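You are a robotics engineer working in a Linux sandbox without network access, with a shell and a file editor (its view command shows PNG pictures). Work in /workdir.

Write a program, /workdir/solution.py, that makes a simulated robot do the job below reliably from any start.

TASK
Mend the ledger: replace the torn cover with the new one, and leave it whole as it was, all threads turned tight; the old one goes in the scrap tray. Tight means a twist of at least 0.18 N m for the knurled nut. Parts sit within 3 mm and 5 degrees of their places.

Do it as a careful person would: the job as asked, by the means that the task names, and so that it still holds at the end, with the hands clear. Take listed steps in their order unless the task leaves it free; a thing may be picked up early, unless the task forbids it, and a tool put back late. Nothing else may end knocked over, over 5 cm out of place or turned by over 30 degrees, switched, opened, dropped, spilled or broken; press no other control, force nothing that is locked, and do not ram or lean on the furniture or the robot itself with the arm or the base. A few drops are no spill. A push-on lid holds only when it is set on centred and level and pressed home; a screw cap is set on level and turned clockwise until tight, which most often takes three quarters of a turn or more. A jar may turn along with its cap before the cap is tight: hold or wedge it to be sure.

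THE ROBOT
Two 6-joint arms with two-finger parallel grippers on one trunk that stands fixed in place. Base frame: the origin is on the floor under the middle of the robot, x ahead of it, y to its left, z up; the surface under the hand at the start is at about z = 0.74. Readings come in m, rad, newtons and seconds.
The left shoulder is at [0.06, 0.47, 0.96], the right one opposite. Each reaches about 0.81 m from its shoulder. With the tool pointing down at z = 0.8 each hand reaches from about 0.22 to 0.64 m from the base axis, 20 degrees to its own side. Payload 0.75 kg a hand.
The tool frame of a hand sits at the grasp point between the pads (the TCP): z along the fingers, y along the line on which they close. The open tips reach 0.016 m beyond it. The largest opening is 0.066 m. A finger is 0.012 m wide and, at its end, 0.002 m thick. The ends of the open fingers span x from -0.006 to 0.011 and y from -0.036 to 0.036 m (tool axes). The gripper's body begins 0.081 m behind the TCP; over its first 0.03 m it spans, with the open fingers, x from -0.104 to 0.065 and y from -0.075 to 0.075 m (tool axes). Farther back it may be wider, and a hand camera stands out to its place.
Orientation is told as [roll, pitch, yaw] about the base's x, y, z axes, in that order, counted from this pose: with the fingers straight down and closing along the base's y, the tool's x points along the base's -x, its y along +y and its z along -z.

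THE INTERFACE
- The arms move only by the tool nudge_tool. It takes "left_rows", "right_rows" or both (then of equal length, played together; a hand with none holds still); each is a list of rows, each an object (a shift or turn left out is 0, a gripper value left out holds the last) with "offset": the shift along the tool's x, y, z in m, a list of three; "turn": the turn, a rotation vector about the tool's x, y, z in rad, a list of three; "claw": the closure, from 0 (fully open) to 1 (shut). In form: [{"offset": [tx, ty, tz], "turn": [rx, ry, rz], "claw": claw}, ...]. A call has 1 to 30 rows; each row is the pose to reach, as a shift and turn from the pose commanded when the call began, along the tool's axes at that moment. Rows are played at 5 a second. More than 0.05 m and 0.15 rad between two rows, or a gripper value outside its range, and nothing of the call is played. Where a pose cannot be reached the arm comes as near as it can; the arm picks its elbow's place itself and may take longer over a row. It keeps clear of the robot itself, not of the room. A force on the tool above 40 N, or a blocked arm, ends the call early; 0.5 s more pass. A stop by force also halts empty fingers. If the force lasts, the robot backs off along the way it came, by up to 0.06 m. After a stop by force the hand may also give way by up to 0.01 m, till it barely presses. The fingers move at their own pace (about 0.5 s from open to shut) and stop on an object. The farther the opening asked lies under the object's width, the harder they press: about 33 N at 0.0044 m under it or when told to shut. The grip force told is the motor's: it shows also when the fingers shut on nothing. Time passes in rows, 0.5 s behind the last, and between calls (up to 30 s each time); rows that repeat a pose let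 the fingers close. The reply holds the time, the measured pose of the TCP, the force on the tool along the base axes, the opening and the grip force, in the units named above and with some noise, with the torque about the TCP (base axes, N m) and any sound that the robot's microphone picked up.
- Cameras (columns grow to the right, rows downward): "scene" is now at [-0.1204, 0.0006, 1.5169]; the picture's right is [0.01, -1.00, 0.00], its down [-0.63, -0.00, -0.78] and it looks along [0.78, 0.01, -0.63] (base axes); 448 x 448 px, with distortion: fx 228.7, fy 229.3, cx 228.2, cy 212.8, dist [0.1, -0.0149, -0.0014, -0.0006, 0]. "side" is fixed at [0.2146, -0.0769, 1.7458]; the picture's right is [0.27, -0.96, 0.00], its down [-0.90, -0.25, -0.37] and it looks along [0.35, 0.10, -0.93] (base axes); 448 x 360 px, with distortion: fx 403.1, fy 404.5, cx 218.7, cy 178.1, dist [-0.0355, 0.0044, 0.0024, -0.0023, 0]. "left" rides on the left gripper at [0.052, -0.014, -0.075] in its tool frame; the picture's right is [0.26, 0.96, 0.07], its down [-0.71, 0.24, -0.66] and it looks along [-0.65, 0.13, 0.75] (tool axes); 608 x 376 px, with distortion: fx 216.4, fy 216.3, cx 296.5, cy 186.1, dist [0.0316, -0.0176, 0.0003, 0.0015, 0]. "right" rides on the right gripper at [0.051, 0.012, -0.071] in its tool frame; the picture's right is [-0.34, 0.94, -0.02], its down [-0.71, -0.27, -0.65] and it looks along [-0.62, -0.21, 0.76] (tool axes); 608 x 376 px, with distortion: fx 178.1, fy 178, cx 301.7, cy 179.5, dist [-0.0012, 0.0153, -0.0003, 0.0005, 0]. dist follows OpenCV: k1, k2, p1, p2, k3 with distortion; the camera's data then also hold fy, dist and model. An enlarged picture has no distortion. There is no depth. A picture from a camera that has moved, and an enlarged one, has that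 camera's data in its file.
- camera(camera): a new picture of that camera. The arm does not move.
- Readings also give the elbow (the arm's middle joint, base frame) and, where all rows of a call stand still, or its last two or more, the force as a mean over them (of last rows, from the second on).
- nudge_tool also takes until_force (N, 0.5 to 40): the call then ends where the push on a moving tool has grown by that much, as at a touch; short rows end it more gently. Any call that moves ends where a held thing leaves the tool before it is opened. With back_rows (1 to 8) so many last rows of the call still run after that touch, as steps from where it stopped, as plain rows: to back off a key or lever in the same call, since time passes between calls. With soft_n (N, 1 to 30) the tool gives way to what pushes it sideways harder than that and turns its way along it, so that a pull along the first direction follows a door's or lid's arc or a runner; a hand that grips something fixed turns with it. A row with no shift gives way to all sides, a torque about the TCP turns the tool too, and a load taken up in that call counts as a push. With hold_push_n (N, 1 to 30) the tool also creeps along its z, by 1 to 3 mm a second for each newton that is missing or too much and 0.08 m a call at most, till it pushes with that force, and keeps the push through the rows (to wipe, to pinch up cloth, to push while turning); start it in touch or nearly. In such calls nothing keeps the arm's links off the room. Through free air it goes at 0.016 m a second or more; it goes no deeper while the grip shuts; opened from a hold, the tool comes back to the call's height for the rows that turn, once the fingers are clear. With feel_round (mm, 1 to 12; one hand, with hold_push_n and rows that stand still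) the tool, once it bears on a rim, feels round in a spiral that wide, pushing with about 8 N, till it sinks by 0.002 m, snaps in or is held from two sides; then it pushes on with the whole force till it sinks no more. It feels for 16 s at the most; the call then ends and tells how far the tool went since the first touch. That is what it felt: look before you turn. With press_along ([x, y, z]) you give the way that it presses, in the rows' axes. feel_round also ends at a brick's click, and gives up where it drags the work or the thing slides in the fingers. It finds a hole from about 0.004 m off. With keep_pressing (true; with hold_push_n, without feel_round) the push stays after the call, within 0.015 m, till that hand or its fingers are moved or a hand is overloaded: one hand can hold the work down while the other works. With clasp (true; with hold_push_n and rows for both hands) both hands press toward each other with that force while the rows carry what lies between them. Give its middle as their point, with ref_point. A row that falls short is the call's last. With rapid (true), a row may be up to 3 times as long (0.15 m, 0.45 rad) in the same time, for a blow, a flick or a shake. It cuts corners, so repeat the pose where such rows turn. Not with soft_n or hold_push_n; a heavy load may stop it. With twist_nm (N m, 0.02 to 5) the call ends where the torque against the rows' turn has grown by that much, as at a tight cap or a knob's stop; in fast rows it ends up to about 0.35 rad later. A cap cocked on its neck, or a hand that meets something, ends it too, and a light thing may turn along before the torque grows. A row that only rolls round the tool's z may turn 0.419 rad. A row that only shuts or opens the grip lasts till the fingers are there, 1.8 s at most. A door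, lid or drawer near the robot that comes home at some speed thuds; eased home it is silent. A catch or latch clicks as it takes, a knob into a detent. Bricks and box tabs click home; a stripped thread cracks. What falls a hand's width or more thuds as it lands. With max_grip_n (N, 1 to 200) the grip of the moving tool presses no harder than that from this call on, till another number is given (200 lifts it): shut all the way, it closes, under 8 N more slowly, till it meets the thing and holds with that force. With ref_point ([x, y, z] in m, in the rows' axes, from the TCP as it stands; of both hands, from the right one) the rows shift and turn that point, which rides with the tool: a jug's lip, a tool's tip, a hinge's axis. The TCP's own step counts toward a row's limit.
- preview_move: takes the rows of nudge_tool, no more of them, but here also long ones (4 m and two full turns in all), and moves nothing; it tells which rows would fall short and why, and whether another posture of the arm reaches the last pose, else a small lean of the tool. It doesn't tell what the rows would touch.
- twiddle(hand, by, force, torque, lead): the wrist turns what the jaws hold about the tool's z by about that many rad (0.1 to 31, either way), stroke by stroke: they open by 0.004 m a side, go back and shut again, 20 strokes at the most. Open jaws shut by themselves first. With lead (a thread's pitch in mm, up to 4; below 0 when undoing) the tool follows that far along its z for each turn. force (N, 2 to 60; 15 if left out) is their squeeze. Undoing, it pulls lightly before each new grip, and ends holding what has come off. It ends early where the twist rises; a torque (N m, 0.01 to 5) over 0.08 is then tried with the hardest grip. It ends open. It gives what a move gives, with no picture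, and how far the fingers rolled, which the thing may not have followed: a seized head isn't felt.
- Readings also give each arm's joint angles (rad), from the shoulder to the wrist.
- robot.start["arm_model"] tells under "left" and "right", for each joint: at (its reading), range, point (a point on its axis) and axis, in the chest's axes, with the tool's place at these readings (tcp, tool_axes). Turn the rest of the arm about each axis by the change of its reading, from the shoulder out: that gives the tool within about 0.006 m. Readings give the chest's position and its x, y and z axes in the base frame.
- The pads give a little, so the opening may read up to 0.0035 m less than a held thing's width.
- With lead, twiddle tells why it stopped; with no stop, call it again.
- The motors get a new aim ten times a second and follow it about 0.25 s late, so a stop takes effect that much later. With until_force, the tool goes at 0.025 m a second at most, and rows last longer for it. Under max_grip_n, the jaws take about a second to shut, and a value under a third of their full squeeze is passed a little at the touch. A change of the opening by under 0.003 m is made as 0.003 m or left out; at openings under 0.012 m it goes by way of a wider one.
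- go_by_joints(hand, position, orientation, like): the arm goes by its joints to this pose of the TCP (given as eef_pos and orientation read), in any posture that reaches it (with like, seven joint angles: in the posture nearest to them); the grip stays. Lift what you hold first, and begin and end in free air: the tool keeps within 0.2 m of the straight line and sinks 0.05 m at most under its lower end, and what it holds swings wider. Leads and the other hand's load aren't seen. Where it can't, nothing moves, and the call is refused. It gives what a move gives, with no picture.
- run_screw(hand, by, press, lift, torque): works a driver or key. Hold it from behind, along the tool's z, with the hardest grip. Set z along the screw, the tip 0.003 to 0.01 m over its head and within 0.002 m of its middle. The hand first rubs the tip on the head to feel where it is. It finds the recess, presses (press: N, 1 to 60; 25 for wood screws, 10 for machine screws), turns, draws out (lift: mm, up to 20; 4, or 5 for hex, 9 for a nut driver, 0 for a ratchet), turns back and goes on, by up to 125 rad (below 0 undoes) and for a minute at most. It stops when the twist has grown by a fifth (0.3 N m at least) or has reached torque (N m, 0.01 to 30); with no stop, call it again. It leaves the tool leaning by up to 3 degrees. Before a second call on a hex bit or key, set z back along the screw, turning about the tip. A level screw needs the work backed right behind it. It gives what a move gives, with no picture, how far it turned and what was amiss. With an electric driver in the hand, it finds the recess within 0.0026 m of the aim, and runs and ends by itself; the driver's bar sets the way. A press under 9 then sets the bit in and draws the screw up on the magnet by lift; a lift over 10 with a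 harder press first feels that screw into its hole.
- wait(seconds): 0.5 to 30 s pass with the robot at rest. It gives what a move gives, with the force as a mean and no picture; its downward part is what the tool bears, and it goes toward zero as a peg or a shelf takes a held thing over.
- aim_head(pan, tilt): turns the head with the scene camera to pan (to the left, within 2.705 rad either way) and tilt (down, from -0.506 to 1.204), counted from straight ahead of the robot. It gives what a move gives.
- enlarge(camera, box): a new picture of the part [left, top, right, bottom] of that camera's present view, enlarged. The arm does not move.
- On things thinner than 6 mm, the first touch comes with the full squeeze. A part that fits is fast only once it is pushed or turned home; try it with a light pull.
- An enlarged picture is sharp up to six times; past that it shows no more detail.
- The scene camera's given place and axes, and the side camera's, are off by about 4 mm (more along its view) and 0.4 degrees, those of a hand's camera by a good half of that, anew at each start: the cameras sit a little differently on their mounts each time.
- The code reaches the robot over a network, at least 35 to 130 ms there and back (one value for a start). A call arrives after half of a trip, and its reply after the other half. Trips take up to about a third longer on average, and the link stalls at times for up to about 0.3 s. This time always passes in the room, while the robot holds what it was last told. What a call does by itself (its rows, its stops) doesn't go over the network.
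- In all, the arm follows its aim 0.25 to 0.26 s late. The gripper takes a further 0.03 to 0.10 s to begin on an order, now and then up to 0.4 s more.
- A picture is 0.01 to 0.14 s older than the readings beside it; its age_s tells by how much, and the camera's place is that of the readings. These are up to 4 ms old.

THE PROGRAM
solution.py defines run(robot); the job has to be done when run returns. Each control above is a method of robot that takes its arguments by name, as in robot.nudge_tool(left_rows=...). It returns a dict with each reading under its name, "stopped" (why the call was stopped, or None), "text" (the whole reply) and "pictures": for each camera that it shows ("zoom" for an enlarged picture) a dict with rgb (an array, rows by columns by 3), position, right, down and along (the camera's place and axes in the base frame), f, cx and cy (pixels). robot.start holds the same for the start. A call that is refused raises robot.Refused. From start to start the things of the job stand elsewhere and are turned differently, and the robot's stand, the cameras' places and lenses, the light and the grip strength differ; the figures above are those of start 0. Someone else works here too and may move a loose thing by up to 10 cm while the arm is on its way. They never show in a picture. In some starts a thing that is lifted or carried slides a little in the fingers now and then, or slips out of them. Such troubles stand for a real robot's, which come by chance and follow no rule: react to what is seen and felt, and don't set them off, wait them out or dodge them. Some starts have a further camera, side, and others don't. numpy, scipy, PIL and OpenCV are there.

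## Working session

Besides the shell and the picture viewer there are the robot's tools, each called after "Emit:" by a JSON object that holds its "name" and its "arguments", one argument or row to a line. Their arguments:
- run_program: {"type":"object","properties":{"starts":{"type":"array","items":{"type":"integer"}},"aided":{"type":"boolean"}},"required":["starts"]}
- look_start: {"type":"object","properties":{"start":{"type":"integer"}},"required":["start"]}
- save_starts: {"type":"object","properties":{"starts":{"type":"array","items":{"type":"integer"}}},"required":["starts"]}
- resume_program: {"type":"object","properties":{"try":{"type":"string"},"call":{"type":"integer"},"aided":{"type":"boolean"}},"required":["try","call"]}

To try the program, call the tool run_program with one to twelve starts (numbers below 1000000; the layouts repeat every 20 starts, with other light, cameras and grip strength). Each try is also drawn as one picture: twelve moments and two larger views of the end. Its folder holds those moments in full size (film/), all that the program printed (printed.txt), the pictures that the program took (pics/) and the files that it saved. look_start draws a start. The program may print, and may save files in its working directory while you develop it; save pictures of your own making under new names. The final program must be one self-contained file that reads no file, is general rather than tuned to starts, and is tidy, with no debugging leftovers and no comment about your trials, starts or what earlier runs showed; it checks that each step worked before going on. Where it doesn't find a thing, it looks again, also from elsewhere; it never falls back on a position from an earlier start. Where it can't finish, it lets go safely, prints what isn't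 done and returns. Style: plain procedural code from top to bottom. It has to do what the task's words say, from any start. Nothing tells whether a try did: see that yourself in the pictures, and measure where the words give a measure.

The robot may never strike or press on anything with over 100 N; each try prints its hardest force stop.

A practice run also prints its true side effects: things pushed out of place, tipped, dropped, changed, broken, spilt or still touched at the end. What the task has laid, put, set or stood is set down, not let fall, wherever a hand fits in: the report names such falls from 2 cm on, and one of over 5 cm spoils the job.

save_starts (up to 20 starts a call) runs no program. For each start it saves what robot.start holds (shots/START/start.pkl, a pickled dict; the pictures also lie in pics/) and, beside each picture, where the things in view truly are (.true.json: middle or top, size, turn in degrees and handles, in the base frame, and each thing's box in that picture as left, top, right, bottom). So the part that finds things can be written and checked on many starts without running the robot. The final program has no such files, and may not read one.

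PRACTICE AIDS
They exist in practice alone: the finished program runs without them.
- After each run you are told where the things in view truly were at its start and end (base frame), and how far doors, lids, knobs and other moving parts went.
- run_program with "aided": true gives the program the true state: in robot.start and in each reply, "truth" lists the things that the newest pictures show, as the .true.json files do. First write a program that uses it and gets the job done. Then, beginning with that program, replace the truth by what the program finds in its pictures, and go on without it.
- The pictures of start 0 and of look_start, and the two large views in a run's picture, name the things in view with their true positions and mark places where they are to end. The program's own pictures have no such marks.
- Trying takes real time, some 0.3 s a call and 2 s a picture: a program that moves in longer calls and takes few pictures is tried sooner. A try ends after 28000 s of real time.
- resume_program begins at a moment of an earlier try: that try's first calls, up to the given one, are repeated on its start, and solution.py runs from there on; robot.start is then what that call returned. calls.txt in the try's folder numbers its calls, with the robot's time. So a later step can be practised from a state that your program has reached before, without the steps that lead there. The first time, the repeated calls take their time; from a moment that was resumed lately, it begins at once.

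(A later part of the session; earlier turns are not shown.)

```bash
cd /workdir/dev; cat src/a_geometry.py src/b_shapes.py src/c_vision.py
```

```text
"""Mend the ledger: swap its torn cover for the new one and screw it shut again.

Poses are 4 x 4 matrices in the base frame. The frame of a cover and of the
ledger lies under the middle of the spine, with x along the spine, y toward the
free edge of the board and z up.
"""
import cv2
import numpy as np
from scipy.linalg import expm
from scipy.optimize import least_squares
from scipy.spatial.transform import Rotation

UP = np.array([0.0, 0.0, 1.0])


# ---------------------------------------------------------------- geometry

def pose_of(shift=(0, 0, 0), turn=(0, 0, 0)):
    pose = np.eye(4)
    pose[:3, :3] = cv2.Rodrigues(np.array(turn, float))[0]
    pose[:3, 3] = shift
    return pose


def at(x=0.0, y=0.0, z=0.0):
    return pose_of((x, y, z))


def about(x=0.0, y=0.0, z=0.0):
    return pose_of(turn=(x, y, z))


def inv(pose):
    return np.linalg.inv(pose)


def norm(vectors):
    return np.linalg.norm(vectors, axis=-1)


def unit(vectors):
    return vectors / (norm(vectors)[..., None] + 1e-12)


def carry(pose, points):
    return np.asarray(points) @ pose[:3, :3].T + pose[:3, 3]


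def turn_of(pose):
    return Rotation.from_matrix(pose[:3, :3]).as_rotvec()


def yaw_of(pose):
    return np.arctan2(pose[1, 0], pose[0, 0])


def tilt_of(pose):
    return np.arccos(np.clip(pose[2, 2], -1, 1))


def wrap(angle):
    return (angle + np.pi) % (2 * np.pi) - np.pi


def level(pose):
    return at(*pose[:3, 3]) @ about(z=yaw_of(pose))


def between(first, last, share):
    step = inv(first) @ last
    return first @ pose_of(share * step[:3, 3], share * turn_of(step))


DOWN = about(y=np.pi)


# ---------------------------------------------------------------- the things

POST_X = (-0.062, 0.062)
BLOCK_TOP = 0.031
SPINE_TOP = 0.016
NUT_TOP = 0.0145
NUT_MIDDLE = np.array([0.0, 0.0, 0.0062])
THREAD_START = 0.0055
POST_TIP = 0.0095
TRAY_RIM = 0.0375
COVER_MIDDLE = (0.0, 0.064, 0.0)

GREY = (140, 140, 140)
BRASS = (205, 160, 45)
RED = (125, 35, 42)
BROWN = (138, 102, 76)
CREAM = (190, 172, 135)


def block(x0, x1, y0, y1, z0, z1):
    return np.array([(x, y, z) for x in (x0, x1) for y in (y0, y1) for z in (z0, z1)])


def drum(radius, z0, z1):
    angles = np.arange(32) * np.pi / 16
    return np.array([(radius * np.cos(a), radius * np.sin(a), z) for a in angles for z in (z0, z1)])


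def cover_shape(board, border, label, spine, patches):
    top = 0.004
    parts = [(block(-0.1125, 0.1125, 0.0, 0.144, 0, top), board, 1),
             (block(-0.102, 0.102, 0.026, 0.134, top, top), border, 0),
             (block(-0.0931, 0.0932, 0.0351, 0.125, top, top), board, 0.5),
             (block(-0.0598, -0.0392, 0.0426, 0.1175, top, top), label, 1)]
    parts += [(np.array([(x, y, top) for x, y in patch]), label, 0) for patch in patches]
    parts += [(block(-0.1121, 0.1121, -0.016, 0.016, 0, SPINE_TOP), spine, 1),
              (block(-0.1121, 0.1121, 0.016, 0.0165, top, SPINE_TOP), spine, 0)]
    parts += [(drum(0.0036, SPINE_TOP, SPINE_TOP) + (x, 0, 0), (22, 18, 18), 1) for x in POST_X]
    return parts


# A shape is a list of convex parts from the bottom up: corners, colour, weight of its outline.
SHAPES = {
    "tray": [(block(-0.14, 0.14, -0.112, 0.112, 0, TRAY_RIM), (108, 108, 109), 0.1),
             (block(-0.14, 0.14, -0.112, 0.112, TRAY_RIM, TRAY_RIM), GREY, 0.5),
             (block(-0.137, 0.137, -0.109, 0.109, TRAY_RIM, TRAY_RIM), (108, 108, 109), 1)],
    "new": cover_shape(RED, (175, 100, 62), (228, 222, 210), (62, 54, 54), []),
    "torn": cover_shape(BROWN, (148, 120, 80), CREAM, (114, 95, 82),
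                        [[(0.1125, 0.144), (0.1125, 0.075), (0.01, 0.144)],
                         [(-0.1125, 0.144), (-0.1125, 0.108), (-0.07, 0.144)]]),
    "ledger": [(block(-0.1125, 0.1125, -0.016, 0.144, 0, 0.004), (95, 35, 45), 0.5),
               (block(-0.109, 0.109, -0.0157, 0.139, 0.004, BLOCK_TOP), (185, 175, 158), 0.5)],
}
for index in (0, 1):
    for kind, foot in (("tip", 0.0), ("post", -SPINE_TOP)):
        SHAPES[f"{kind}{index}"] = [(np.vstack([drum(0.003, foot, 0.0075), drum(0.00185, 0, POST_TIP)]), BRASS, 0.4)]
    SHAPES[f"nut{index}"] = [(np.vstack([drum(0.0133, 0.0005, 0.0118), drum(0.0113, 0, NUT_TOP)]), BRASS, 0.4)]

# Things hide each other in the order of their heights with this added.
LAYER = {"tray": -0.1, "ledger": 0.018, "torn": 0.008, "nut0": 0.003, "nut1": 0.003}

place = {}
size = {name: np.ones(3) for name in SHAPES}

LABELS = {"tray": "scrap tray", "new": "new cover", "torn": "torn cover", "ledger": "ledger",
          "post0": "first post", "post1": "second post", "tip0": "first post's tip", "tip1": "second post's tip",
          "nut0": "first nut", "nut1": "second nut"}


def corners_of(names, places=place):
    return np.vstack([carry(places[name], corners * size[name]) for name in names for corners, _, _ in SHAPES[name]])


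# ---------------------------------------------------------------- seeing

def tone(colour):
    return np.log(np.asarray(colour, np.float32) + 15)


def view_of(picture):
    """A picture with its lens and the camera's pose as they are told."""
    pose = np.eye(4)
    pose[:3] = np.transpose([picture[key] for key in ("right", "down", "along", "position")])
    return {"tone": tone(picture["rgb"]), "pose": pose, "dist": picture.get("dist", [0] * 5),
            "focal": np.array([picture["f"], picture.get("fy", picture["f"])]),
            "middle": np.array([picture["cx"], picture["cy"]]),
            "clear": np.pad(np.ones(np.subtract(picture["rgb"].shape[:2], 6), np.float32), 3)}


def pixels(view, points, pose=None):
    local = carry(inv(view["pose"] if pose is None else pose), points)
    depth = np.maximum(local[..., 2], 0.35 * np.hypot(local[..., 0], local[..., 1]))
    x, y = local[..., 0] / depth, local[..., 1] / depth
    k1, k2, p1, p2, k3 = view["dist"]
    r = np.minimum(x * x + y * y, 3.0)
    swell = 1 + r * (k1 + r * (k2 + r * k3))
    bent = np.stack([x * swell + 2 * p1 * x * y + p2 * (r + 2 * x * x),
                     y * swell + 2 * p2 * x * y + p1 * (r + 2 * y * y)], -1)
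    return bent * view["focal"] + view["middle"]


def sample(image, spots):
    spots = spots.astype(np.float32)
    return cv2.remap(image, spots[..., 0], spots[..., 1], cv2.INTER_LINEAR)


def shadow(points, eye, height):
    """Where the sight lines through the points meet a level plane."""
    drop = np.maximum(eye[2] - points[..., 2:], 0.002)
    return eye[:2] + (points[..., :2] - eye[:2]) * (eye[2] - height) / drop


def outlines(places, eye):
    """The outline of each part as the eye sees it, in the order in which they cover each other."""
    found = []
    for name in sorted(places, key=lambda n: places[n][2, 3] + LAYER.get(n, 0)):
        for corners, colour, weight in SHAPES[name]:
            corners = carry(places[name], corners * size[name])
            hull = cv2.convexHull(shadow(corners, eye, eye[2] - 1).astype(np.float32), returnPoints=False)
            found.append((name, corners[hull[:, 0]], tone(colour), weight))
    return found


def expected_edges(view, names, places):
    """Points on the visible outlines of the named things, with the change of colour across each."""
    eye = view["pose"][:3, 3]
    parts = outlines(places, eye)
    rows = []
    for number, (name, ring, _, weight) in enumerate(parts):
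        if name in names and weight:
            steps = np.roll(ring, -1, 0) - ring
            lengths = np.r_[0, np.cumsum(norm(steps))]
            gap = max(7 * norm(ring.mean(0) - eye) / view["focal"][0], lengths[-1] / 160)
            marks = np.arange(gap / 2, lengths[-1], gap)
            side = np.searchsorted(lengths, marks) - 1
            along = unit(steps)[side]
            rows.append(np.c_[ring[side] + along * (marks - lengths[side])[:, None], along,
                              np.tile([number, weight, gap], (len(marks), 1))])
    rows = np.vstack(rows)
    points, along, owner = rows[:, :3], rows[:, 3:6], rows[:, 6].astype(int)
    outward = unit(np.cross(points - eye, along))
    pixel = norm(points - eye)[:, None] / view["focal"][0]
    rays = np.array([points + step * pixel * outward for step in (-0.3, 2, -3.5)]) - eye
    seen = np.full(rays.shape[:2], -1)
    for number, (_, ring, _, _) in enumerate(parts):
        walls = np.cross(ring - eye, np.roll(ring, -1, 0) - ring)
        seen[(rays @ walls.T <= 0).all(-1)] = number
    colours = np.array([part[2] for part in parts] + [tone(GREY)])
    change = colours[seen[1]] - colours[owner]
    shiny = (colours[owner] == tone(BRASS)).all(1)
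    change[shiny] -= change[shiny].mean(1, keepdims=True)
    spots = pixels(view, points)
    spacing = (pixels(view, points + 0.01 * rows[:, 8:] * along) - spots) / 0.01
    things = np.array([part[0] for part in parts])
    sliver = (seen[2] > owner) & ~np.isin(things[seen[2]], list(names))
    keep = ((seen[0] == owner) & (seen[1] < owner) & ~sliver & (norm(change) > 0.12)
            & (unit(points - eye) @ view["pose"][:3, 2] > 0.55) & (sample(view["clear"], spots[None])[0] > 0.99))
    edges = {"point": points, "along": along, "change": change, "pixel": pixel[:, 0], "name": things[owner],
             "normal": unit(spacing)[:, ::-1] * (-1, 1), "weight": rows[:, 7] * np.minimum(norm(spacing) / 5, 1)}
    return {key: value[keep] for key, value in edges.items()}


def freedom(pose, shifts=(0, 0, 0), turns=(0, 0, 0), stretches=()):
    """The ways in which a thing may be off, along the axes of the pose, each at its likely extent."""
    ways = [np.diag([*stretch, 0.0]) for stretch in stretches]
    for axis, shift, turn in zip(np.eye(3), shifts, turns):
        sliding, turning = np.zeros((2, 4, 4))
        sliding[:3, 3] = shift * axis
        turning[:3, :3] = turn * np.cross(np.eye(3), axis)
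        ways += [way for way in (sliding, turning) if way.any()]
    return [pose @ way @ inv(pose) for way in ways]


def moved(places, names, ways, amounts):
    motion = expm(np.tensordot(amounts, ways, 1))
    return {name: motion @ pose if name in names else pose for name, pose in places.items()}


def narrow_down(score, sway, spread):
    """Search by ever tighter random trials; score is told how many pixels the trials still scatter."""
    chance = np.random.default_rng(0)
    best = np.zeros(len(spread))
    for count in (1500, 800, 600, 400, 400, 300, 300, 300, 300, 300):
        scatter = np.sqrt((sway @ spread * sway).sum(1).mean())
        if scatter < 0.8:
            break
        trials = chance.multivariate_normal(best, spread, count)
        elite = trials[np.argsort(-score(trials, scatter))[:25]]
        best, spread = elite[:6].mean(0), np.cov(elite.T) + 0.12 * spread
    return best


def sway_of(view, edges, ways):
    """How many pixels each way moves each edge point across its edge."""
    points = edges["point"]
    return np.transpose([((pixels(view, points + 0.01 * carry(way, points)) - pixels(view, points))
                          * edges["normal"]).sum(1) / 0.01 for way in ways])


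def likeness(change, wanted):
    return 2 * (change * wanted).sum(-1) / (norm(change) ** 2 + norm(wanted) ** 2 + 0.02)


def fit_colours(view, edges, ways):
    """The coarse stage: bring the right colours to the two sides of each edge."""
    edges = {key: value[::1 + len(value) // 130] for key, value in edges.items()}
    pixel = np.median(edges["pixel"])

    def score(trials, scatter):
        reach = max(min(0.7 * scatter, 0.008 / pixel), 2)
        motions = np.tensordot(trials, ways, 1)
        motions = np.eye(4) + motions + motions @ motions / 2
        spots = pixels(view, edges["point"] @ motions[:, :3, :3].transpose(0, 2, 1) + motions[:, None, :3, 3])
        outside, inside = spots + reach * edges["normal"], spots - reach * edges["normal"]
        image = cv2.GaussianBlur(view["tone"], (0, 0), 0.4 * reach)
        alike = likeness(sample(image, outside) - sample(image, inside), edges["change"])
        clear = sample(view["clear"], outside) * sample(view["clear"], inside)
        return (alike * clear + 0.2 * (1 - clear)).mean(1) - 0.003 * norm(trials) ** 2

    return narrow_down(score, sway_of(view, edges, ways), np.eye(len(ways)))


def edge_strength(view, edges, span):
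    """How sharply the colour changes the expected way, by half pixels across each edge.

    From close by, with its glare and blur, a change of hue or a softer edge will do.
    """
    offsets = np.arange(-span - 0.75, span + 0.8, 0.5)
    normal = edges["normal"][:, None]
    lines = pixels(view, edges["point"])[:, None] + normal * offsets[:, None]
    profile = np.exp([sample(view["tone"], lines + k * normal[..., ::-1] * (1, -1)) for k in range(-2, 3)]).mean(0)
    profile /= cv2.blur(profile, (17, 1))
    slope, changes = profile[:, 3:] - profile[:, :-3], [edges["change"][:, None]]
    if view.get("close"):
        slope = 1.7 * cv2.GaussianBlur(slope, (7, 1), 1.4)
        changes.append(changes[0] - changes[0].mean(-1, keepdims=True))
    return np.max([(slope * unit(wanted)).sum(-1) / (0.02 + 0.1 * norm(wanted)) for wanted in changes], 0)


def fit_lines(view, edges, ways):
    """The middle stage: lay as many edge points as possible on sharp edges nearby."""
    span = 20
    strength = np.maximum(edge_strength(view, edges, span), 0).astype(np.float32)
    strength = strength ** 2 / (strength ** 2 + 4)
    sway = sway_of(view, edges, ways)
    weights = np.sqrt(edges["weight"])

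    def score(trials, scatter):
        width = 1 + 2 * int(0.7 * scatter)
        wide = cv2.blur(cv2.dilate(strength, np.ones((1, width))), (width, 1))
        columns = np.clip(np.rint(2 * (trials @ sway.T + span)), 0, 4 * span).astype(int)
        return wide[np.arange(len(sway)), columns] @ weights / weights.sum() - 0.002 * norm(trials) ** 2

    return narrow_down(score, sway, inv(np.eye(len(ways)) + sway.T @ sway / len(sway) / 3 ** 2))


def match_edges(view, edges, span):
    """For each edge point, how many pixels off the picture's edge lies, and whether there is one."""
    strength = edge_strength(view, edges, span + 0.5)
    offsets = np.arange(-span, span + 0.1, 0.5)
    before, peak, after = strength[:, :-2], strength[:, 1:-1], strength[:, 2:]
    merit = peak * (peak > 1) * (peak >= before) * (peak > after) * np.exp(-(offsets / span) ** 2)
    pick = np.arange(len(peak)), merit.argmax(1)
    bend = np.minimum(before[pick] + after[pick] - 2 * peak[pick], -1e-6)
    found = merit[pick] > 0
    return np.where(found, offsets[pick[1]] + 0.25 * (before[pick] - after[pick]) / bend, span), found


def edge_noise(edges):
    return np.hypot(0.45, 0.00015 / edges["pixel"])


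def fit(views, names, ways, places, start=0.0):
    """Move the named things together till their outlines lie on those in the pictures.

    Returns the new places, the share of the expected edge points that were found, and their number.
    Half of the share goes by the direction in which the edges match worst.
    """
    amounts = np.zeros(len(ways)) + start
    for stage in (fit_colours, fit_lines):
        edges = expected_edges(views[0], names, moved(places, names, ways, amounts))
        if len(edges["point"]) < 6:
            return places, 0.0, 0
        amounts += stage(views[0], edges, ways)
    for span in (4, 3, 3):
        rows = []
        for view in views:
            edges = expected_edges(view, names, moved(places, names, ways, amounts))
            if len(edges["point"]):
                gaps, found = match_edges(view, edges, span)
                rows.append(np.c_[np.c_[sway_of(view, edges, ways), gaps] / edge_noise(edges)[:, None],
                                  found, edges["weight"], edges["along"][:, :2]])
        if not rows:
            return places, 0.0, 0
        rows = np.vstack(rows)
        sway, (gaps, found, weights), along = rows[:, :-5], rows[:, -5:-2].T, rows[:, -2:]
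        step = np.zeros(len(ways))
        for width in (span, 0.7 * span, 2, 2):
            trust = sway.T * 0.3 * found * weights / (1 + ((gaps - sway @ step) / width) ** 2) ** 2
            step = np.linalg.solve(trust @ sway + np.eye(len(ways)), trust @ gaps - amounts)
        amounts += step
    matched = found * np.clip(1.5 - abs(gaps - sway @ step) / 3, 0, 1)
    share = np.average(matched, weights=weights)
    extent = np.eye(2) + along.T * weights @ along
    weakest = np.linalg.eigvals(inv(extent) @ (share * np.eye(2) + along.T * weights * matched @ along)).real.min()
    return moved(places, names, ways, amounts), (share + weakest) / 2, weights.sum()


def best_fit(view, names, ways, widest=1):
    """The best of several fits from different beginnings, and its share; the less it moves, the more it counts."""
    chance = np.random.default_rng(0)
    best = (place, 0.0)
    for wider, scatter in [(1, 0)] + [(1, 1)] * 7 + [(widest, 0.3)] + [(widest, 0.6)] * 5:
        if best[1] < 0.8:
            start = chance.normal(0, scatter, len(ways))
            places, share, count = fit([view], names, np.multiply(ways, wider), place, start)
            shift = np.median(norm(corners_of(names, places) - corners_of(names)))
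            share += 0.13 - 10 * shift / widest
            best = max(best, (places, share * (count > 15)), key=lambda entry: entry[1])
    return best


def accept(places):
    """Take over fitted places; a stretch in them goes into the thing's size."""
    for name, pose in places.items():
        stretch = norm(pose[:3, :3].T)
        size[name] = size[name] * stretch
        place[name] = pose_of(pose[:3, 3], turn_of(pose[:3, :3] / stretch))
```

```bash
cd /workdir/dev; cat src/d_arm.py src/e_motion.py src/f_find.py
```

```text
# ---------------------------------------------------------------- the arms

SHOULDER = {"left": np.array([0.06, 0.47, 0.96]), "right": np.array([0.06, -0.47, 0.96])}
UPPER_ARM = (0.05955, 0.0, 0.3)
FOREARM = 0.3
WRIST = 0.19974

# What separates a reading from the truth, each at its likely extent: the arm's footing (6),
# the joints' zeros (6), the sag of shoulder and elbow (2) and the camera's mount (6).
FLAW_SPREAD = np.array([0.01] * 3 + [0.006] * 3 + [0.012, 0.02, 0.02, 0.035, 0.035, 0.035]
                       + [0.01] * 2 + [0.002, 0.002, 0.004] + [0.004] * 3)
flaws = {hand: np.zeros(len(FLAW_SPREAD)) for hand in SHOULDER}
readings = {}


def tool_pose(hand, joints):
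    return (pose_of(SHOULDER[hand], joints[0] * UP) @ about(y=joints[1])
            @ pose_of(UPPER_ARM, (0, joints[2], 0)) @ pose_of(FOREARM * UP, joints[3] * UP)
            @ about(y=joints[4]) @ pose_of(WRIST * UP, joints[5] * UP))


def wrist_from_shoulder(hand, pose):
    return pose[..., :3, 3] - WRIST * pose[..., :3, 2] - SHOULDER[hand]


def joints_for(hand, pose):
    x, y, z = wrist_from_shoulder(hand, pose)
    upper, crook = norm(UPPER_ARM), np.arctan2(UPPER_ARM[0], UPPER_ARM[2])
    bend = np.arccos(min((x * x + y * y + z * z - upper ** 2 - FOREARM ** 2) / (2 * upper * FOREARM), 1))
    swing = np.arctan2(y, x)
    lean = np.arctan2(np.hypot(x, y), z) - np.arctan2(FOREARM * np.sin(bend), upper + FOREARM * np.cos(bend))
    rest = about(y=-lean - bend) @ about(z=-swing) @ pose
    side = np.copysign(1, readings[hand + "_joint angles"][5])
    return np.array([swing, lean - crook, bend + crook, np.arctan2(side * rest[1, 2], side * rest[0, 2]),
                     side * tilt_of(rest), np.arctan2(side * rest[2, 1], -side * rest[2, 0])])


def joint_flaws(flaw, joints):
    forearm = np.sin(joints[1] + joints[2])
    return flaw[6:12] + np.array([0, flaw[12] * (np.sin(joints[1] + 0.2) + 0.5 * forearm), flaw[13] * forearm, 0, 0, 0])


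def true_pose(hand, read, flaw):
    joints = joints_for(hand, read)
    return pose_of(flaw[:3], flaw[3:6]) @ tool_pose(hand, joints + joint_flaws(flaw, joints))


def read_joints(hand, pose):
    """The joint readings at which the hand truly has this pose."""
    flaw = flaws[hand]
    joints = joints_for(hand, inv(pose_of(flaw[:3], flaw[3:6])) @ pose)
    return joints - joint_flaws(flaw, joints - joint_flaws(flaw, joints))


def read_pose(hand):
    roll, pitch, yaw = readings[hand + "_orientation"]
    return at(*readings[hand + "_eef_pos"]) @ about(z=yaw) @ about(y=pitch) @ about(x=roll) @ DOWN


def hand_pose(hand):
    return true_pose(hand, read_pose(hand), flaws[hand])


def opening(hand):
    return readings[hand + "_gripper_width"]


def camera_pose(hand, view, flaw):
    return true_pose(hand, view["read"], flaw) @ view["mount"] @ pose_of(flaw[14:17], flaw[17:])


def hand_view(hand, picture):
    """A hand camera's picture at its true pose, with the fingers masked out."""
    view = view_of(picture)
    view["read"] = read_pose(hand)
    view["mount"] = inv(view["read"]) @ view["pose"]
    view["pose"] = camera_pose(hand, view, flaws[hand])
    finger = np.vstack([block(-0.008, 0.013, -0.002, 0.005, 0.018, 0.018),
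                        block(-0.016, 0.021, -0.002, 0.04, -0.03, -0.07)])
    carriage = block(-0.02, 0.021, 0, 0.075, -0.055, -0.075)
    for corners in (finger, carriage):
        for side in (-1, 1):
            spots = pixels(view, (corners + (0, opening(hand) / 2, 0)) * (1, side, 1), view["mount"])
            cv2.fillConvexPoly(view["clear"], cv2.convexHull(spots.astype(np.int32)), 0)
    return view


def sightings(view, names, shift, turn):
    """The edge points found in a view whose own pose is in doubt: on the things, and in the picture."""
    places, share, count = fit([view], names, freedom(view["pose"], [shift] * 3, [turn] * 3), place)
    if share < 0.42 or count < 20:
        return None
    edges = expected_edges(view, names, places)
    gaps, found = match_edges(view, edges, 3)
    return {"view": view, "share": share, "name": edges["name"], "normal": edges["normal"],
            "point": carry(place[names[0]] @ inv(places[names[0]]), edges["point"]),
            "spot": pixels(view, edges["point"]) + gaps[:, None] * edges["normal"],
            "weight": found * np.sqrt(0.1 * edges["weight"]) / edge_noise(edges)}


def solve_flaws(hand, seen, groups):
    """Find the arm's flaws and the things' places that explain all sightings at once."""
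    splits = np.cumsum([len(FLAW_SPREAD)] + [len(ways) for _, ways in groups])

    def misses(unknowns):
        flaw, *amounts = np.split(unknowns, splits)
        motions = {name: np.eye(4) for name in place}
        for (names, ways), amount in zip(groups, amounts):
            motions = moved(motions, names, ways, amount)
        result = []
        for sight in seen:
            points = sight["point"].copy()
            for name, motion in motions.items():
                points[sight["name"] == name] = carry(motion, points[sight["name"] == name])
            spots = pixels(sight["view"], points, camera_pose(hand, sight["view"], flaw * FLAW_SPREAD))
            result.append(((spots - sight["spot"]) * sight["normal"]).sum(1) * sight["weight"])
        return result

    def softened(unknowns):
        miss = np.concatenate(misses(unknowns))
        return np.r_[miss / (1 + (miss / 0.5) ** 2) ** 0.3, unknowns]

    unknowns = least_squares(softened, np.zeros(splits[-1]), ftol=1e-4, max_nfev=60).x
    flaw, *amounts = np.split(unknowns, splits)
    flaws[hand] = flaw * FLAW_SPREAD
    for (names, ways), amount in zip(groups, amounts):
        accept(moved(place, names, ways, amount))
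    return [np.median(abs(miss[miss != 0])) for miss in misses(unknowns)]


# ---------------------------------------------------------------- moving

FRICTION = np.array([0.0035, 0.012, 0.009, 0.005, 0.003, 0.007])
STIFFNESS = np.array([120.0, 240.0, 200.0, 45.0, 45.0, 18.0])
FULL_OPENING = 0.066
command = {}
held = {}
knocks = []


class Trouble(Exception):
    """A step has not worked."""


def act(control, **arguments):
    reply = control(**arguments)
    readings.update(reply)
    for hand, (name, in_hand) in held.items():
        place[name] = hand_pose(hand) @ in_hand
    return reply


def sag(joints):
    """How far its own weight bends the arm's joints past their aim."""
    forearm = np.sin(joints[1] + joints[2])
    return np.array([0, 0.0167 * (np.sin(joints[1] + 0.2) + 0.5 * forearm), 0.01 * forearm, 0, 0, 0])


def resting(hand, joints):
    """The command under which the arm rests at these joint readings."""
    return tool_pose(hand, joints - sag(joints))


def leverage(hand, joints):
    """How the tool shifts and turns with each joint."""
    now = tool_pose(hand, joints)
    nearby = [tool_pose(hand, joints + 0.001 * one) for one in np.eye(6)]
    return np.transpose([np.r_[near[:3, 3] - now[:3, 3], turn_of(near @ inv(now))] for near in nearby]) / 0.001


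def note_command(hand, goal, stopped):
    """Keep track of the commanded pose. Any stop but one on torque is a setback."""
    command[hand] = resting(hand, joints_for(hand, read_pose(hand))) if stopped else goal
    if stopped and "force" in stopped:
        knocks.append(hand)
    if stopped and "torque" not in stopped:
        raise Trouble(f"the {hand} hand was stopped: {stopped}")


def travel(robot, hand, pose):
    """Go through free air to a pose, roughly."""
    goal = resting(hand, read_joints(hand, pose))
    angles = Rotation.from_matrix((goal @ DOWN)[:3, :3]).as_euler("xyz")
    reply = act(robot.go_by_joints, hand=hand, position=goal[:3, 3].tolist(), orientation=angles.tolist())
    note_command(hand, goal, reply["stopped"])


def eased(hand, last, goal, halvings=5):
    """The rows from one pose to the next; where the wrist is nearly straight, its swing needs short ones."""
    if not halvings or abs(wrap(joints_for(hand, goal)[3] - joints_for(hand, last)[3])) < 0.22:
        return [goal]
    middle = between(last, goal, 0.5)
    return eased(hand, last, middle, halvings - 1) + eased(hand, middle, goal, halvings - 1)


def play(robot, hand, goals, claws, **options):
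    """Command these poses row by row; tells why the rows were stopped, or None."""
    for first in range(0, len(goals), 30):
        steps = [inv(command[hand]) @ goal for goal in goals[first:first + 30]]
        rows = [{"offset": step[:3, 3].tolist(), "turn": turn_of(step).tolist()} for step in steps]
        for row, claw in zip(rows, claws[first:]):
            if claw is not None:
                row["claw"] = claw
        reply = act(robot.nudge_tool, **{hand + "_rows": rows}, **options)
        note_command(hand, command[hand] @ steps[-1], reply["stopped"])
        if reply["stopped"]:
            return reply["stopped"]
        if "out of reach" in reply["text"]:
            short = norm((command[hand] - read_pose(hand))[:3, 3])
            travel(robot, hand, hand_pose(hand))
            if short > 0.025:
                raise Trouble(f"the {hand} hand falls short of its aim")
    return None


def follow(robot, hand, path, push=(0, 0, 0), width=None, **options):
    """Run the joints along a path, each led by as much as its friction, its weight and the push hold it back.

    Given a width, the hand first stops pushing on whatever it touches and works its fingers.
    """
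    path = np.array([joints_for(hand, read_pose(hand)), *path])
    claws = [] if width is None else [None, None, 1 - width / FULL_OPENING]
    goals = [resting(hand, path[0])] * len(claws)
    last = command[hand]
    for k, joints in enumerate(path):
        heading = path[min(k + 2, len(path) - 1)] - path[max(k - 2, 0)]
        lead = FRICTION * np.clip(heading / 0.0015, -1, 1) + push @ leverage(hand, joints)[:3] / STIFFNESS
        goals += eased(hand, last, tool_pose(hand, joints + lead - sag(joints)))
        last = goals[-1]
    return play(robot, hand, goals, claws, **options)


def glide(robot, hand, *poses, pace=0.02, **options):
    """Move in straight lines through the poses, by pace metres a row."""
    path, last = [], hand_pose(hand)
    for pose in poses:
        step = inv(last) @ pose
        count = int(max(norm(step[:3, 3]) / pace, norm(turn_of(step)) / min(5 * pace, 0.1))) + 1
        path += [read_joints(hand, between(last, pose, (k + 1) / count)) for k in range(count)]
        last = pose
    return follow(robot, hand, path, **options)


def miss_of(hand, pose):
    now = hand_pose(hand)
    return np.r_[pose[:3, 3] - now[:3, 3], turn_of(pose @ inv(now))]


def creep(robot, hand, *poses, pace=0.003, **options):
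    """Small moves that spare the arm's two stickiest joints, at the price of a slight lean."""
    joints = joints_for(hand, read_pose(hand))
    effect = leverage(hand, joints)[np.ix_([0, 1, 2, 5], [1, 3, 4, 5])]
    path, last = [], np.zeros(4)
    for pose in poses:
        miss = miss_of(hand, pose)[[0, 1, 2, 5]]
        for step in np.linspace(last, miss, int(norm((miss - last)[:3]) / pace) + 2)[1:]:
            path.append(joints + np.insert(np.linalg.solve(effect, step), [0, 1], 0))
        last = miss
    return follow(robot, hand, path, **options)


def settle(robot, hand, pose, within=0.001):
    """Creep up to a pose till the hand is close enough."""
    for _ in range(4):
        if norm(miss_of(hand, pose)[:3] * (1, 1, 0.7)) > within:
            creep(robot, hand, pose)


def set_opening(robot, hand, width):
    follow(robot, hand, [], width=width, max_grip_n=200)


def facing(hand, spot):
    """The hand straight down at a spot, with its last joint in the middle."""
    x, y, _ = spot - SHOULDER[hand]
    return at(*spot) @ about(z=np.arctan2(y, x)) @ DOWN


def withdraw(robot, hand):
    """Lift a hand clear of everything on the table."""
    low = table["height"] + 0.12 - hand_pose(hand)[2, 3]
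    if low > 0.015:
        glide(robot, hand, at(z=low) @ hand_pose(hand), pace=0.012)


def park(robot, hand):
    withdraw(robot, hand)
    travel(robot, hand, facing(hand, SHOULDER[hand] * (1, 1.1, 1) + (0.22, 0, 0.08)))

# ---------------------------------------------------------------- finding things

CELL = 0.004
MAP_CORNER = np.array([0.16, -0.72])
MAP_SHAPE = (180, 360)
table = {"height": 0.74, "scene fix": np.eye(4)}
whole_views = {}


def snap(robot, camera, points=None):
    """A new view from a camera; given some points, enlarged around those."""
    if points is None:
        picture = robot.camera(camera=camera)["pictures"][camera]
    else:
        whole = whole_views[camera]
        pose = None if camera == "scene" else camera_pose(camera, {**whole, "read": read_pose(camera)}, flaws[camera])
        spots, frame = pixels(whole, points, pose), np.array(whole["clear"].shape[::-1])
        half = frame * np.clip((0.58 * np.ptp(spots, axis=0) / frame).max() + 0.01, 1 / 12, 1 / 2)
        middle = np.clip((spots.min(0) + spots.max(0)) / 2, half, frame - half)
        box = [int(edge) for edge in np.r_[middle - half, middle + half]]
        picture = robot.enlarge(camera=camera, box=box)["pictures"]["zoom"]
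    if camera == "scene":
        view = view_of(picture)
        view["pose"] = table["scene fix"] @ view["pose"]
    else:
        view = hand_view(camera, picture)
    if points is None:
        whole_views[camera] = view
    return view


def paint(image, ring, value):
    cells = (shadow(ring, table["view"]["pose"][:3, 3], table["height"]) - MAP_CORNER) / CELL
    cv2.fillConvexPoly(image, np.rint(cells[:, ::-1]).astype(np.int32), value)


def survey(robot):
    """Join two scene pictures into a view straight down, and map its colours against the bare table's."""
    whole = snap(robot, "scene")
    eye = whole["pose"][:3, 3]
    cells = (np.stack(np.indices(np.multiply(MAP_SHAPE, 2)), -1) - 0.5) * CELL / 2 + MAP_CORNER
    points = np.dstack([cells, np.full(cells.shape[:2], table["height"])])
    colours = sample(whole["tone"], pixels(whole, points))
    x, y = cells[..., 0] - 0.5, cells[..., 1]
    middle = (abs(x) < 0.14) & (abs(y) < 0.55)
    for side in (y < 0, y >= 0):
        view = snap(robot, "scene", points[middle & side])
        spots = pixels(view, points)
        sharp, inside = sample(view["tone"], spots), side & (sample(view["clear"], spots) > 0.99)
        colours[inside] = sharp[inside] + np.median((colours - sharp)[inside & middle], 0)
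    focal = 2 * (eye[2] - table["height"]) / CELL
    cy, cx = 2 * (eye[:2] - MAP_CORNER) / CELL + 0.5
    view = view_of({"rgb": np.exp(colours) - 15, "position": eye, "right": (0, 1, 0), "down": (1, 0, 0),
                    "along": -UP, "f": focal, "cx": cx, "cy": cy})
    terms = np.dstack([x ** 0, x, y, x * y, y * y])
    shade = np.median(colours[middle], 0)
    for limit in (0.3, 0.2, 0.12):
        bare = middle & (norm(colours - shade) < limit)
        shade = terms @ np.linalg.lstsq(terms[bare], colours[bare], rcond=None)[0]
    colours = cv2.resize(np.float32(colours - shade), MAP_SHAPE[::-1])
    bare = bare_table(colours, middle[::2, ::2])
    top = cv2.fillConvexPoly(np.zeros_like(bare), cv2.convexHull(cv2.findNonZero(bare)), 1)
    table.update(view=view, map=colours, bare=bare, top=cv2.dilate(top, np.ones((3, 3))))


def bare_table(colours, middle):
    """The wide, smooth patches of the table's own colour."""
    soft = cv2.blur(colours, (3, 3))
    light = soft.mean(-1)
    smooth = norm(cv2.morphologyEx(soft, cv2.MORPH_GRADIENT, np.ones((3, 3)))) < 0.2
    plain = np.uint8(smooth & (norm(soft - light[..., None]) < 0.18) & (abs(light + 0.08) < 0.3))
    _, patches, stats, _ = cv2.connectedComponentsWithStats(cv2.erode(plain, np.ones((3, 3))))
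    wide = [k for k in np.unique(patches[middle]) if k and stats[k, cv2.CC_STAT_AREA] > 150
            and norm(np.median(soft[patches == k], 0)) < 0.25]
    return cv2.dilate(np.uint8(np.isin(patches, wide)), np.ones((5, 5)))


def edge_votes(across, wanted):
    """How well each spot on the map shows a change of colour across it."""
    change = np.roll(table["map"], -across, (0, 1)) - np.roll(table["map"], across, (0, 1))
    return likeness(change, wanted)


def wall_votes():
    """How well each spot on the map shows the top of a dark grey band, which is all that sets the tray off."""
    soft = cv2.blur(table["map"], (3, 3))
    light = soft.mean(-1)
    grey = (norm(soft - light[..., None]) < 0.25) & (table["top"] > 0)
    depth = cv2.morphologyEx(np.minimum(light, 0.08) * grey, cv2.MORPH_BLACKHAT, np.ones((15, 15)))
    return np.roll(np.tanh(depth / 0.15), 3, 0)


def likely_poses(layout, above):
    """Where on the map the edges of a set of things show best, leaving out what the things above hide."""
    view, home = table["view"], np.array([0.5, 0.0])
    shown = np.ones(MAP_SHAPE, np.float32)
    for _, ring, _, _ in outlines({name: place[name] for name in above}, view["pose"][:3, 3]):
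        paint(shown, ring, 0)
    shown = cv2.erode(shown, np.ones((3, 3)))
    votes, found = {}, []
    for yaw in np.arange(0, 2 * np.pi, np.pi / 36):
        places = {name: at(*home, table["height"]) @ about(z=yaw) @ pose for name, pose in layout.items()}
        edges = expected_edges(view, layout, places)
        cells = np.rint((home - shadow(edges["point"], view["pose"][:3, 3], table["height"])) / CELL).astype(int)
        score = np.zeros(MAP_SHAPE, np.float32)
        for cell, normal, wanted, weight in zip(cells, edges["normal"], edges["change"], edges["weight"]):
            across = np.rint(1.3 * normal[::-1]).astype(int)
            key = (*across, *wanted)
            if key not in votes:
                vote = wall_votes() if "tray" in layout else edge_votes(across, wanted)
                votes[key] = (cv2.blur(cv2.dilate(vote, np.ones((3, 3))), (3, 3)) - 0.4) * shown
            score += np.roll(votes[key], cell, (0, 1)) * np.float32(weight ** 0.5)
        middle = corners_of(layout, places)[:8, :2].mean(0)
        score *= np.roll(table["top"], np.rint((home - middle) / CELL).astype(int), (0, 1))
        peaks = np.argwhere((score == cv2.dilate(score, np.ones((11, 11)))) & (score > 0.01 * len(cells)))
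        found += [(score[tuple(cell)] / len(cells), *(MAP_CORNER + cell * CELL), yaw) for cell in peaks]
    poses = []
    for _, x, y, yaw in sorted(found, reverse=True)[:200]:
        if all(norm(pose[:2, 3] - (x, y)) + 0.1 * abs(wrap(yaw - yaw_of(pose))) > 0.035 for pose in poses):
            poses.append(at(x, y, table["height"]) @ about(z=yaw))
    return poses[:20]


def hue_error(names, places):
    """How far the map's hues are from those that these things would show."""
    model = np.zeros(MAP_SHAPE + (4,), np.float32)
    for name, ring, colour, _ in outlines(places, table["view"]["pose"][:3, 3]):
        paint(model, ring, [*(colour - tone(GREY)).tolist(), float(name in names)])
    error = (model[..., :3] - table["map"])[model[..., 3] > 0]
    return norm(error - error.mean(1, keepdims=True)).mean() if len(error) else 1.0


def close_view(robot, name, pose):
    """An enlarged scene picture of a thing, without what the tray's walls hide of it."""
    view = snap(robot, "scene", carry(pose, block(-0.135, 0.135, -0.11, 0.11, 0, 0.05) + SHAPES[name][0][0].mean(0)))
    if name == "torn" and "tray" in place:
        spots = pixels(view, corners_of(["tray"])).astype(np.int32)
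        for wall in ([0, 1, 3, 2], [4, 5, 7, 6], [0, 1, 5, 4], [2, 3, 7, 6]):
            cv2.fillConvexPoly(view["clear"], spots[wall], 0)
        view["clear"] = cv2.erode(view["clear"], np.ones((9, 9)))
    return view


def search(robot, layout, above=(), rise=0.004, lean=0.015, stretches=(), topmost=False):
    """Find a rigid set of things anywhere on the surveyed table, and confirm it close up."""
    names, known = list(layout), place.get(next(iter(layout)))
    twin = place.get({"torn": "new", "new": "torn"}.get(names[0]))
    around = {"tray": place["tray"]} if topmost else place

    def refined(view, pose, doubt, yaw=0.0, extent=1.0):
        places = {name: pose @ inv(layout[names[0]]) @ layout[name] for name in names}
        middle = at(*corners_of(names[:1], places)[:8].mean(0)[:2], pose[2, 3]) @ about(z=yaw_of(pose))
        places = {name: middle @ about(z=yaw) @ inv(middle) @ places[name] for name in names}
        sight = np.eye(4)
        sight[:3, 2] = view["pose"][:3, 3] - middle[:3, 3]
        ways = freedom(middle, (doubt, doubt, 0), (lean, lean, 8 * doubt), stretches) + freedom(sight, (0, 0, rise))
        places, share, count = fit([view], names, np.multiply(ways, extent), {**around, **places})
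        found, hue = places[names[0]], hue_error(names, places)
        turned = known is not None and known[:3, 0] @ found[:3, 0] < -0.2
        mistaken = twin is not None and norm(twin[:3, 3] - found[:3, 3]) < 0.03
        remote = min(reach_of(hand, found[:3, 3]) for hand in SHOULDER) > 0.76
        wrong = turned or mistaken or remote or count < 8 or hue > 0.5
        strain = 8 * abs(norm(found[:3, :3].T) - 1).max() ** 2
        return {"merit": (share - 0.2 - hue - strain) * np.sqrt(count) - 10 * wrong, "places": places, "view": view,
                "share": share * (not wrong), "pose": found}

    def ranked(tries):
        return sorted(tries, key=lambda entry: -entry["merit"])

    def candidates():
        if known is not None:
            yield at(*known[:2, 3], min(known[2, 3], table["height"] + rise)) @ about(z=yaw_of(known))
        poses = likely_poses(layout, above)
        tries = [refined(table["view"], pose, 0.008) for pose in poses]
        tries += [refined(table["view"], pose, 0.004) for pose in poses[:6]]
        yield from (entry["pose"] for entry in ranked(tries)[:3])

    best = {"merit": -np.inf, "share": 0}
    for pose in candidates():
        view = close_view(robot, names[0], pose)
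        tries = [refined(view, pose, doubt, yaw) for doubt in (0.002, 0.005) for yaw in (0, np.pi)]
        tries += [refined(view, pose @ np.diag(1 + 2.5 * np.r_[stretch, 0]), 0.008) for stretch in stretches[:1]]
        for extent in (1.0, 0.8, 0.6, 0.3):
            tries.append(refined(view, ranked(tries)[0]["pose"], 0.003, extent=extent))
        best = ranked([best] + tries)[0]
        if best["share"] > 0.72:
            break
    if best["share"] < 0.52:
        return None
    accept(best["places"])
    return best["view"]


def on_ledger(name):
    """The pose of a part of the whole ledger in the ledger's frame."""
    scale = size["ledger"][0]
    if name in ("torn", "new"):
        return at(z=scale * BLOCK_TOP)
    if name == "ledger":
        return at()
    return at(scale * POST_X[int(name[-1])], 0, scale * (BLOCK_TOP + SPINE_TOP))
```

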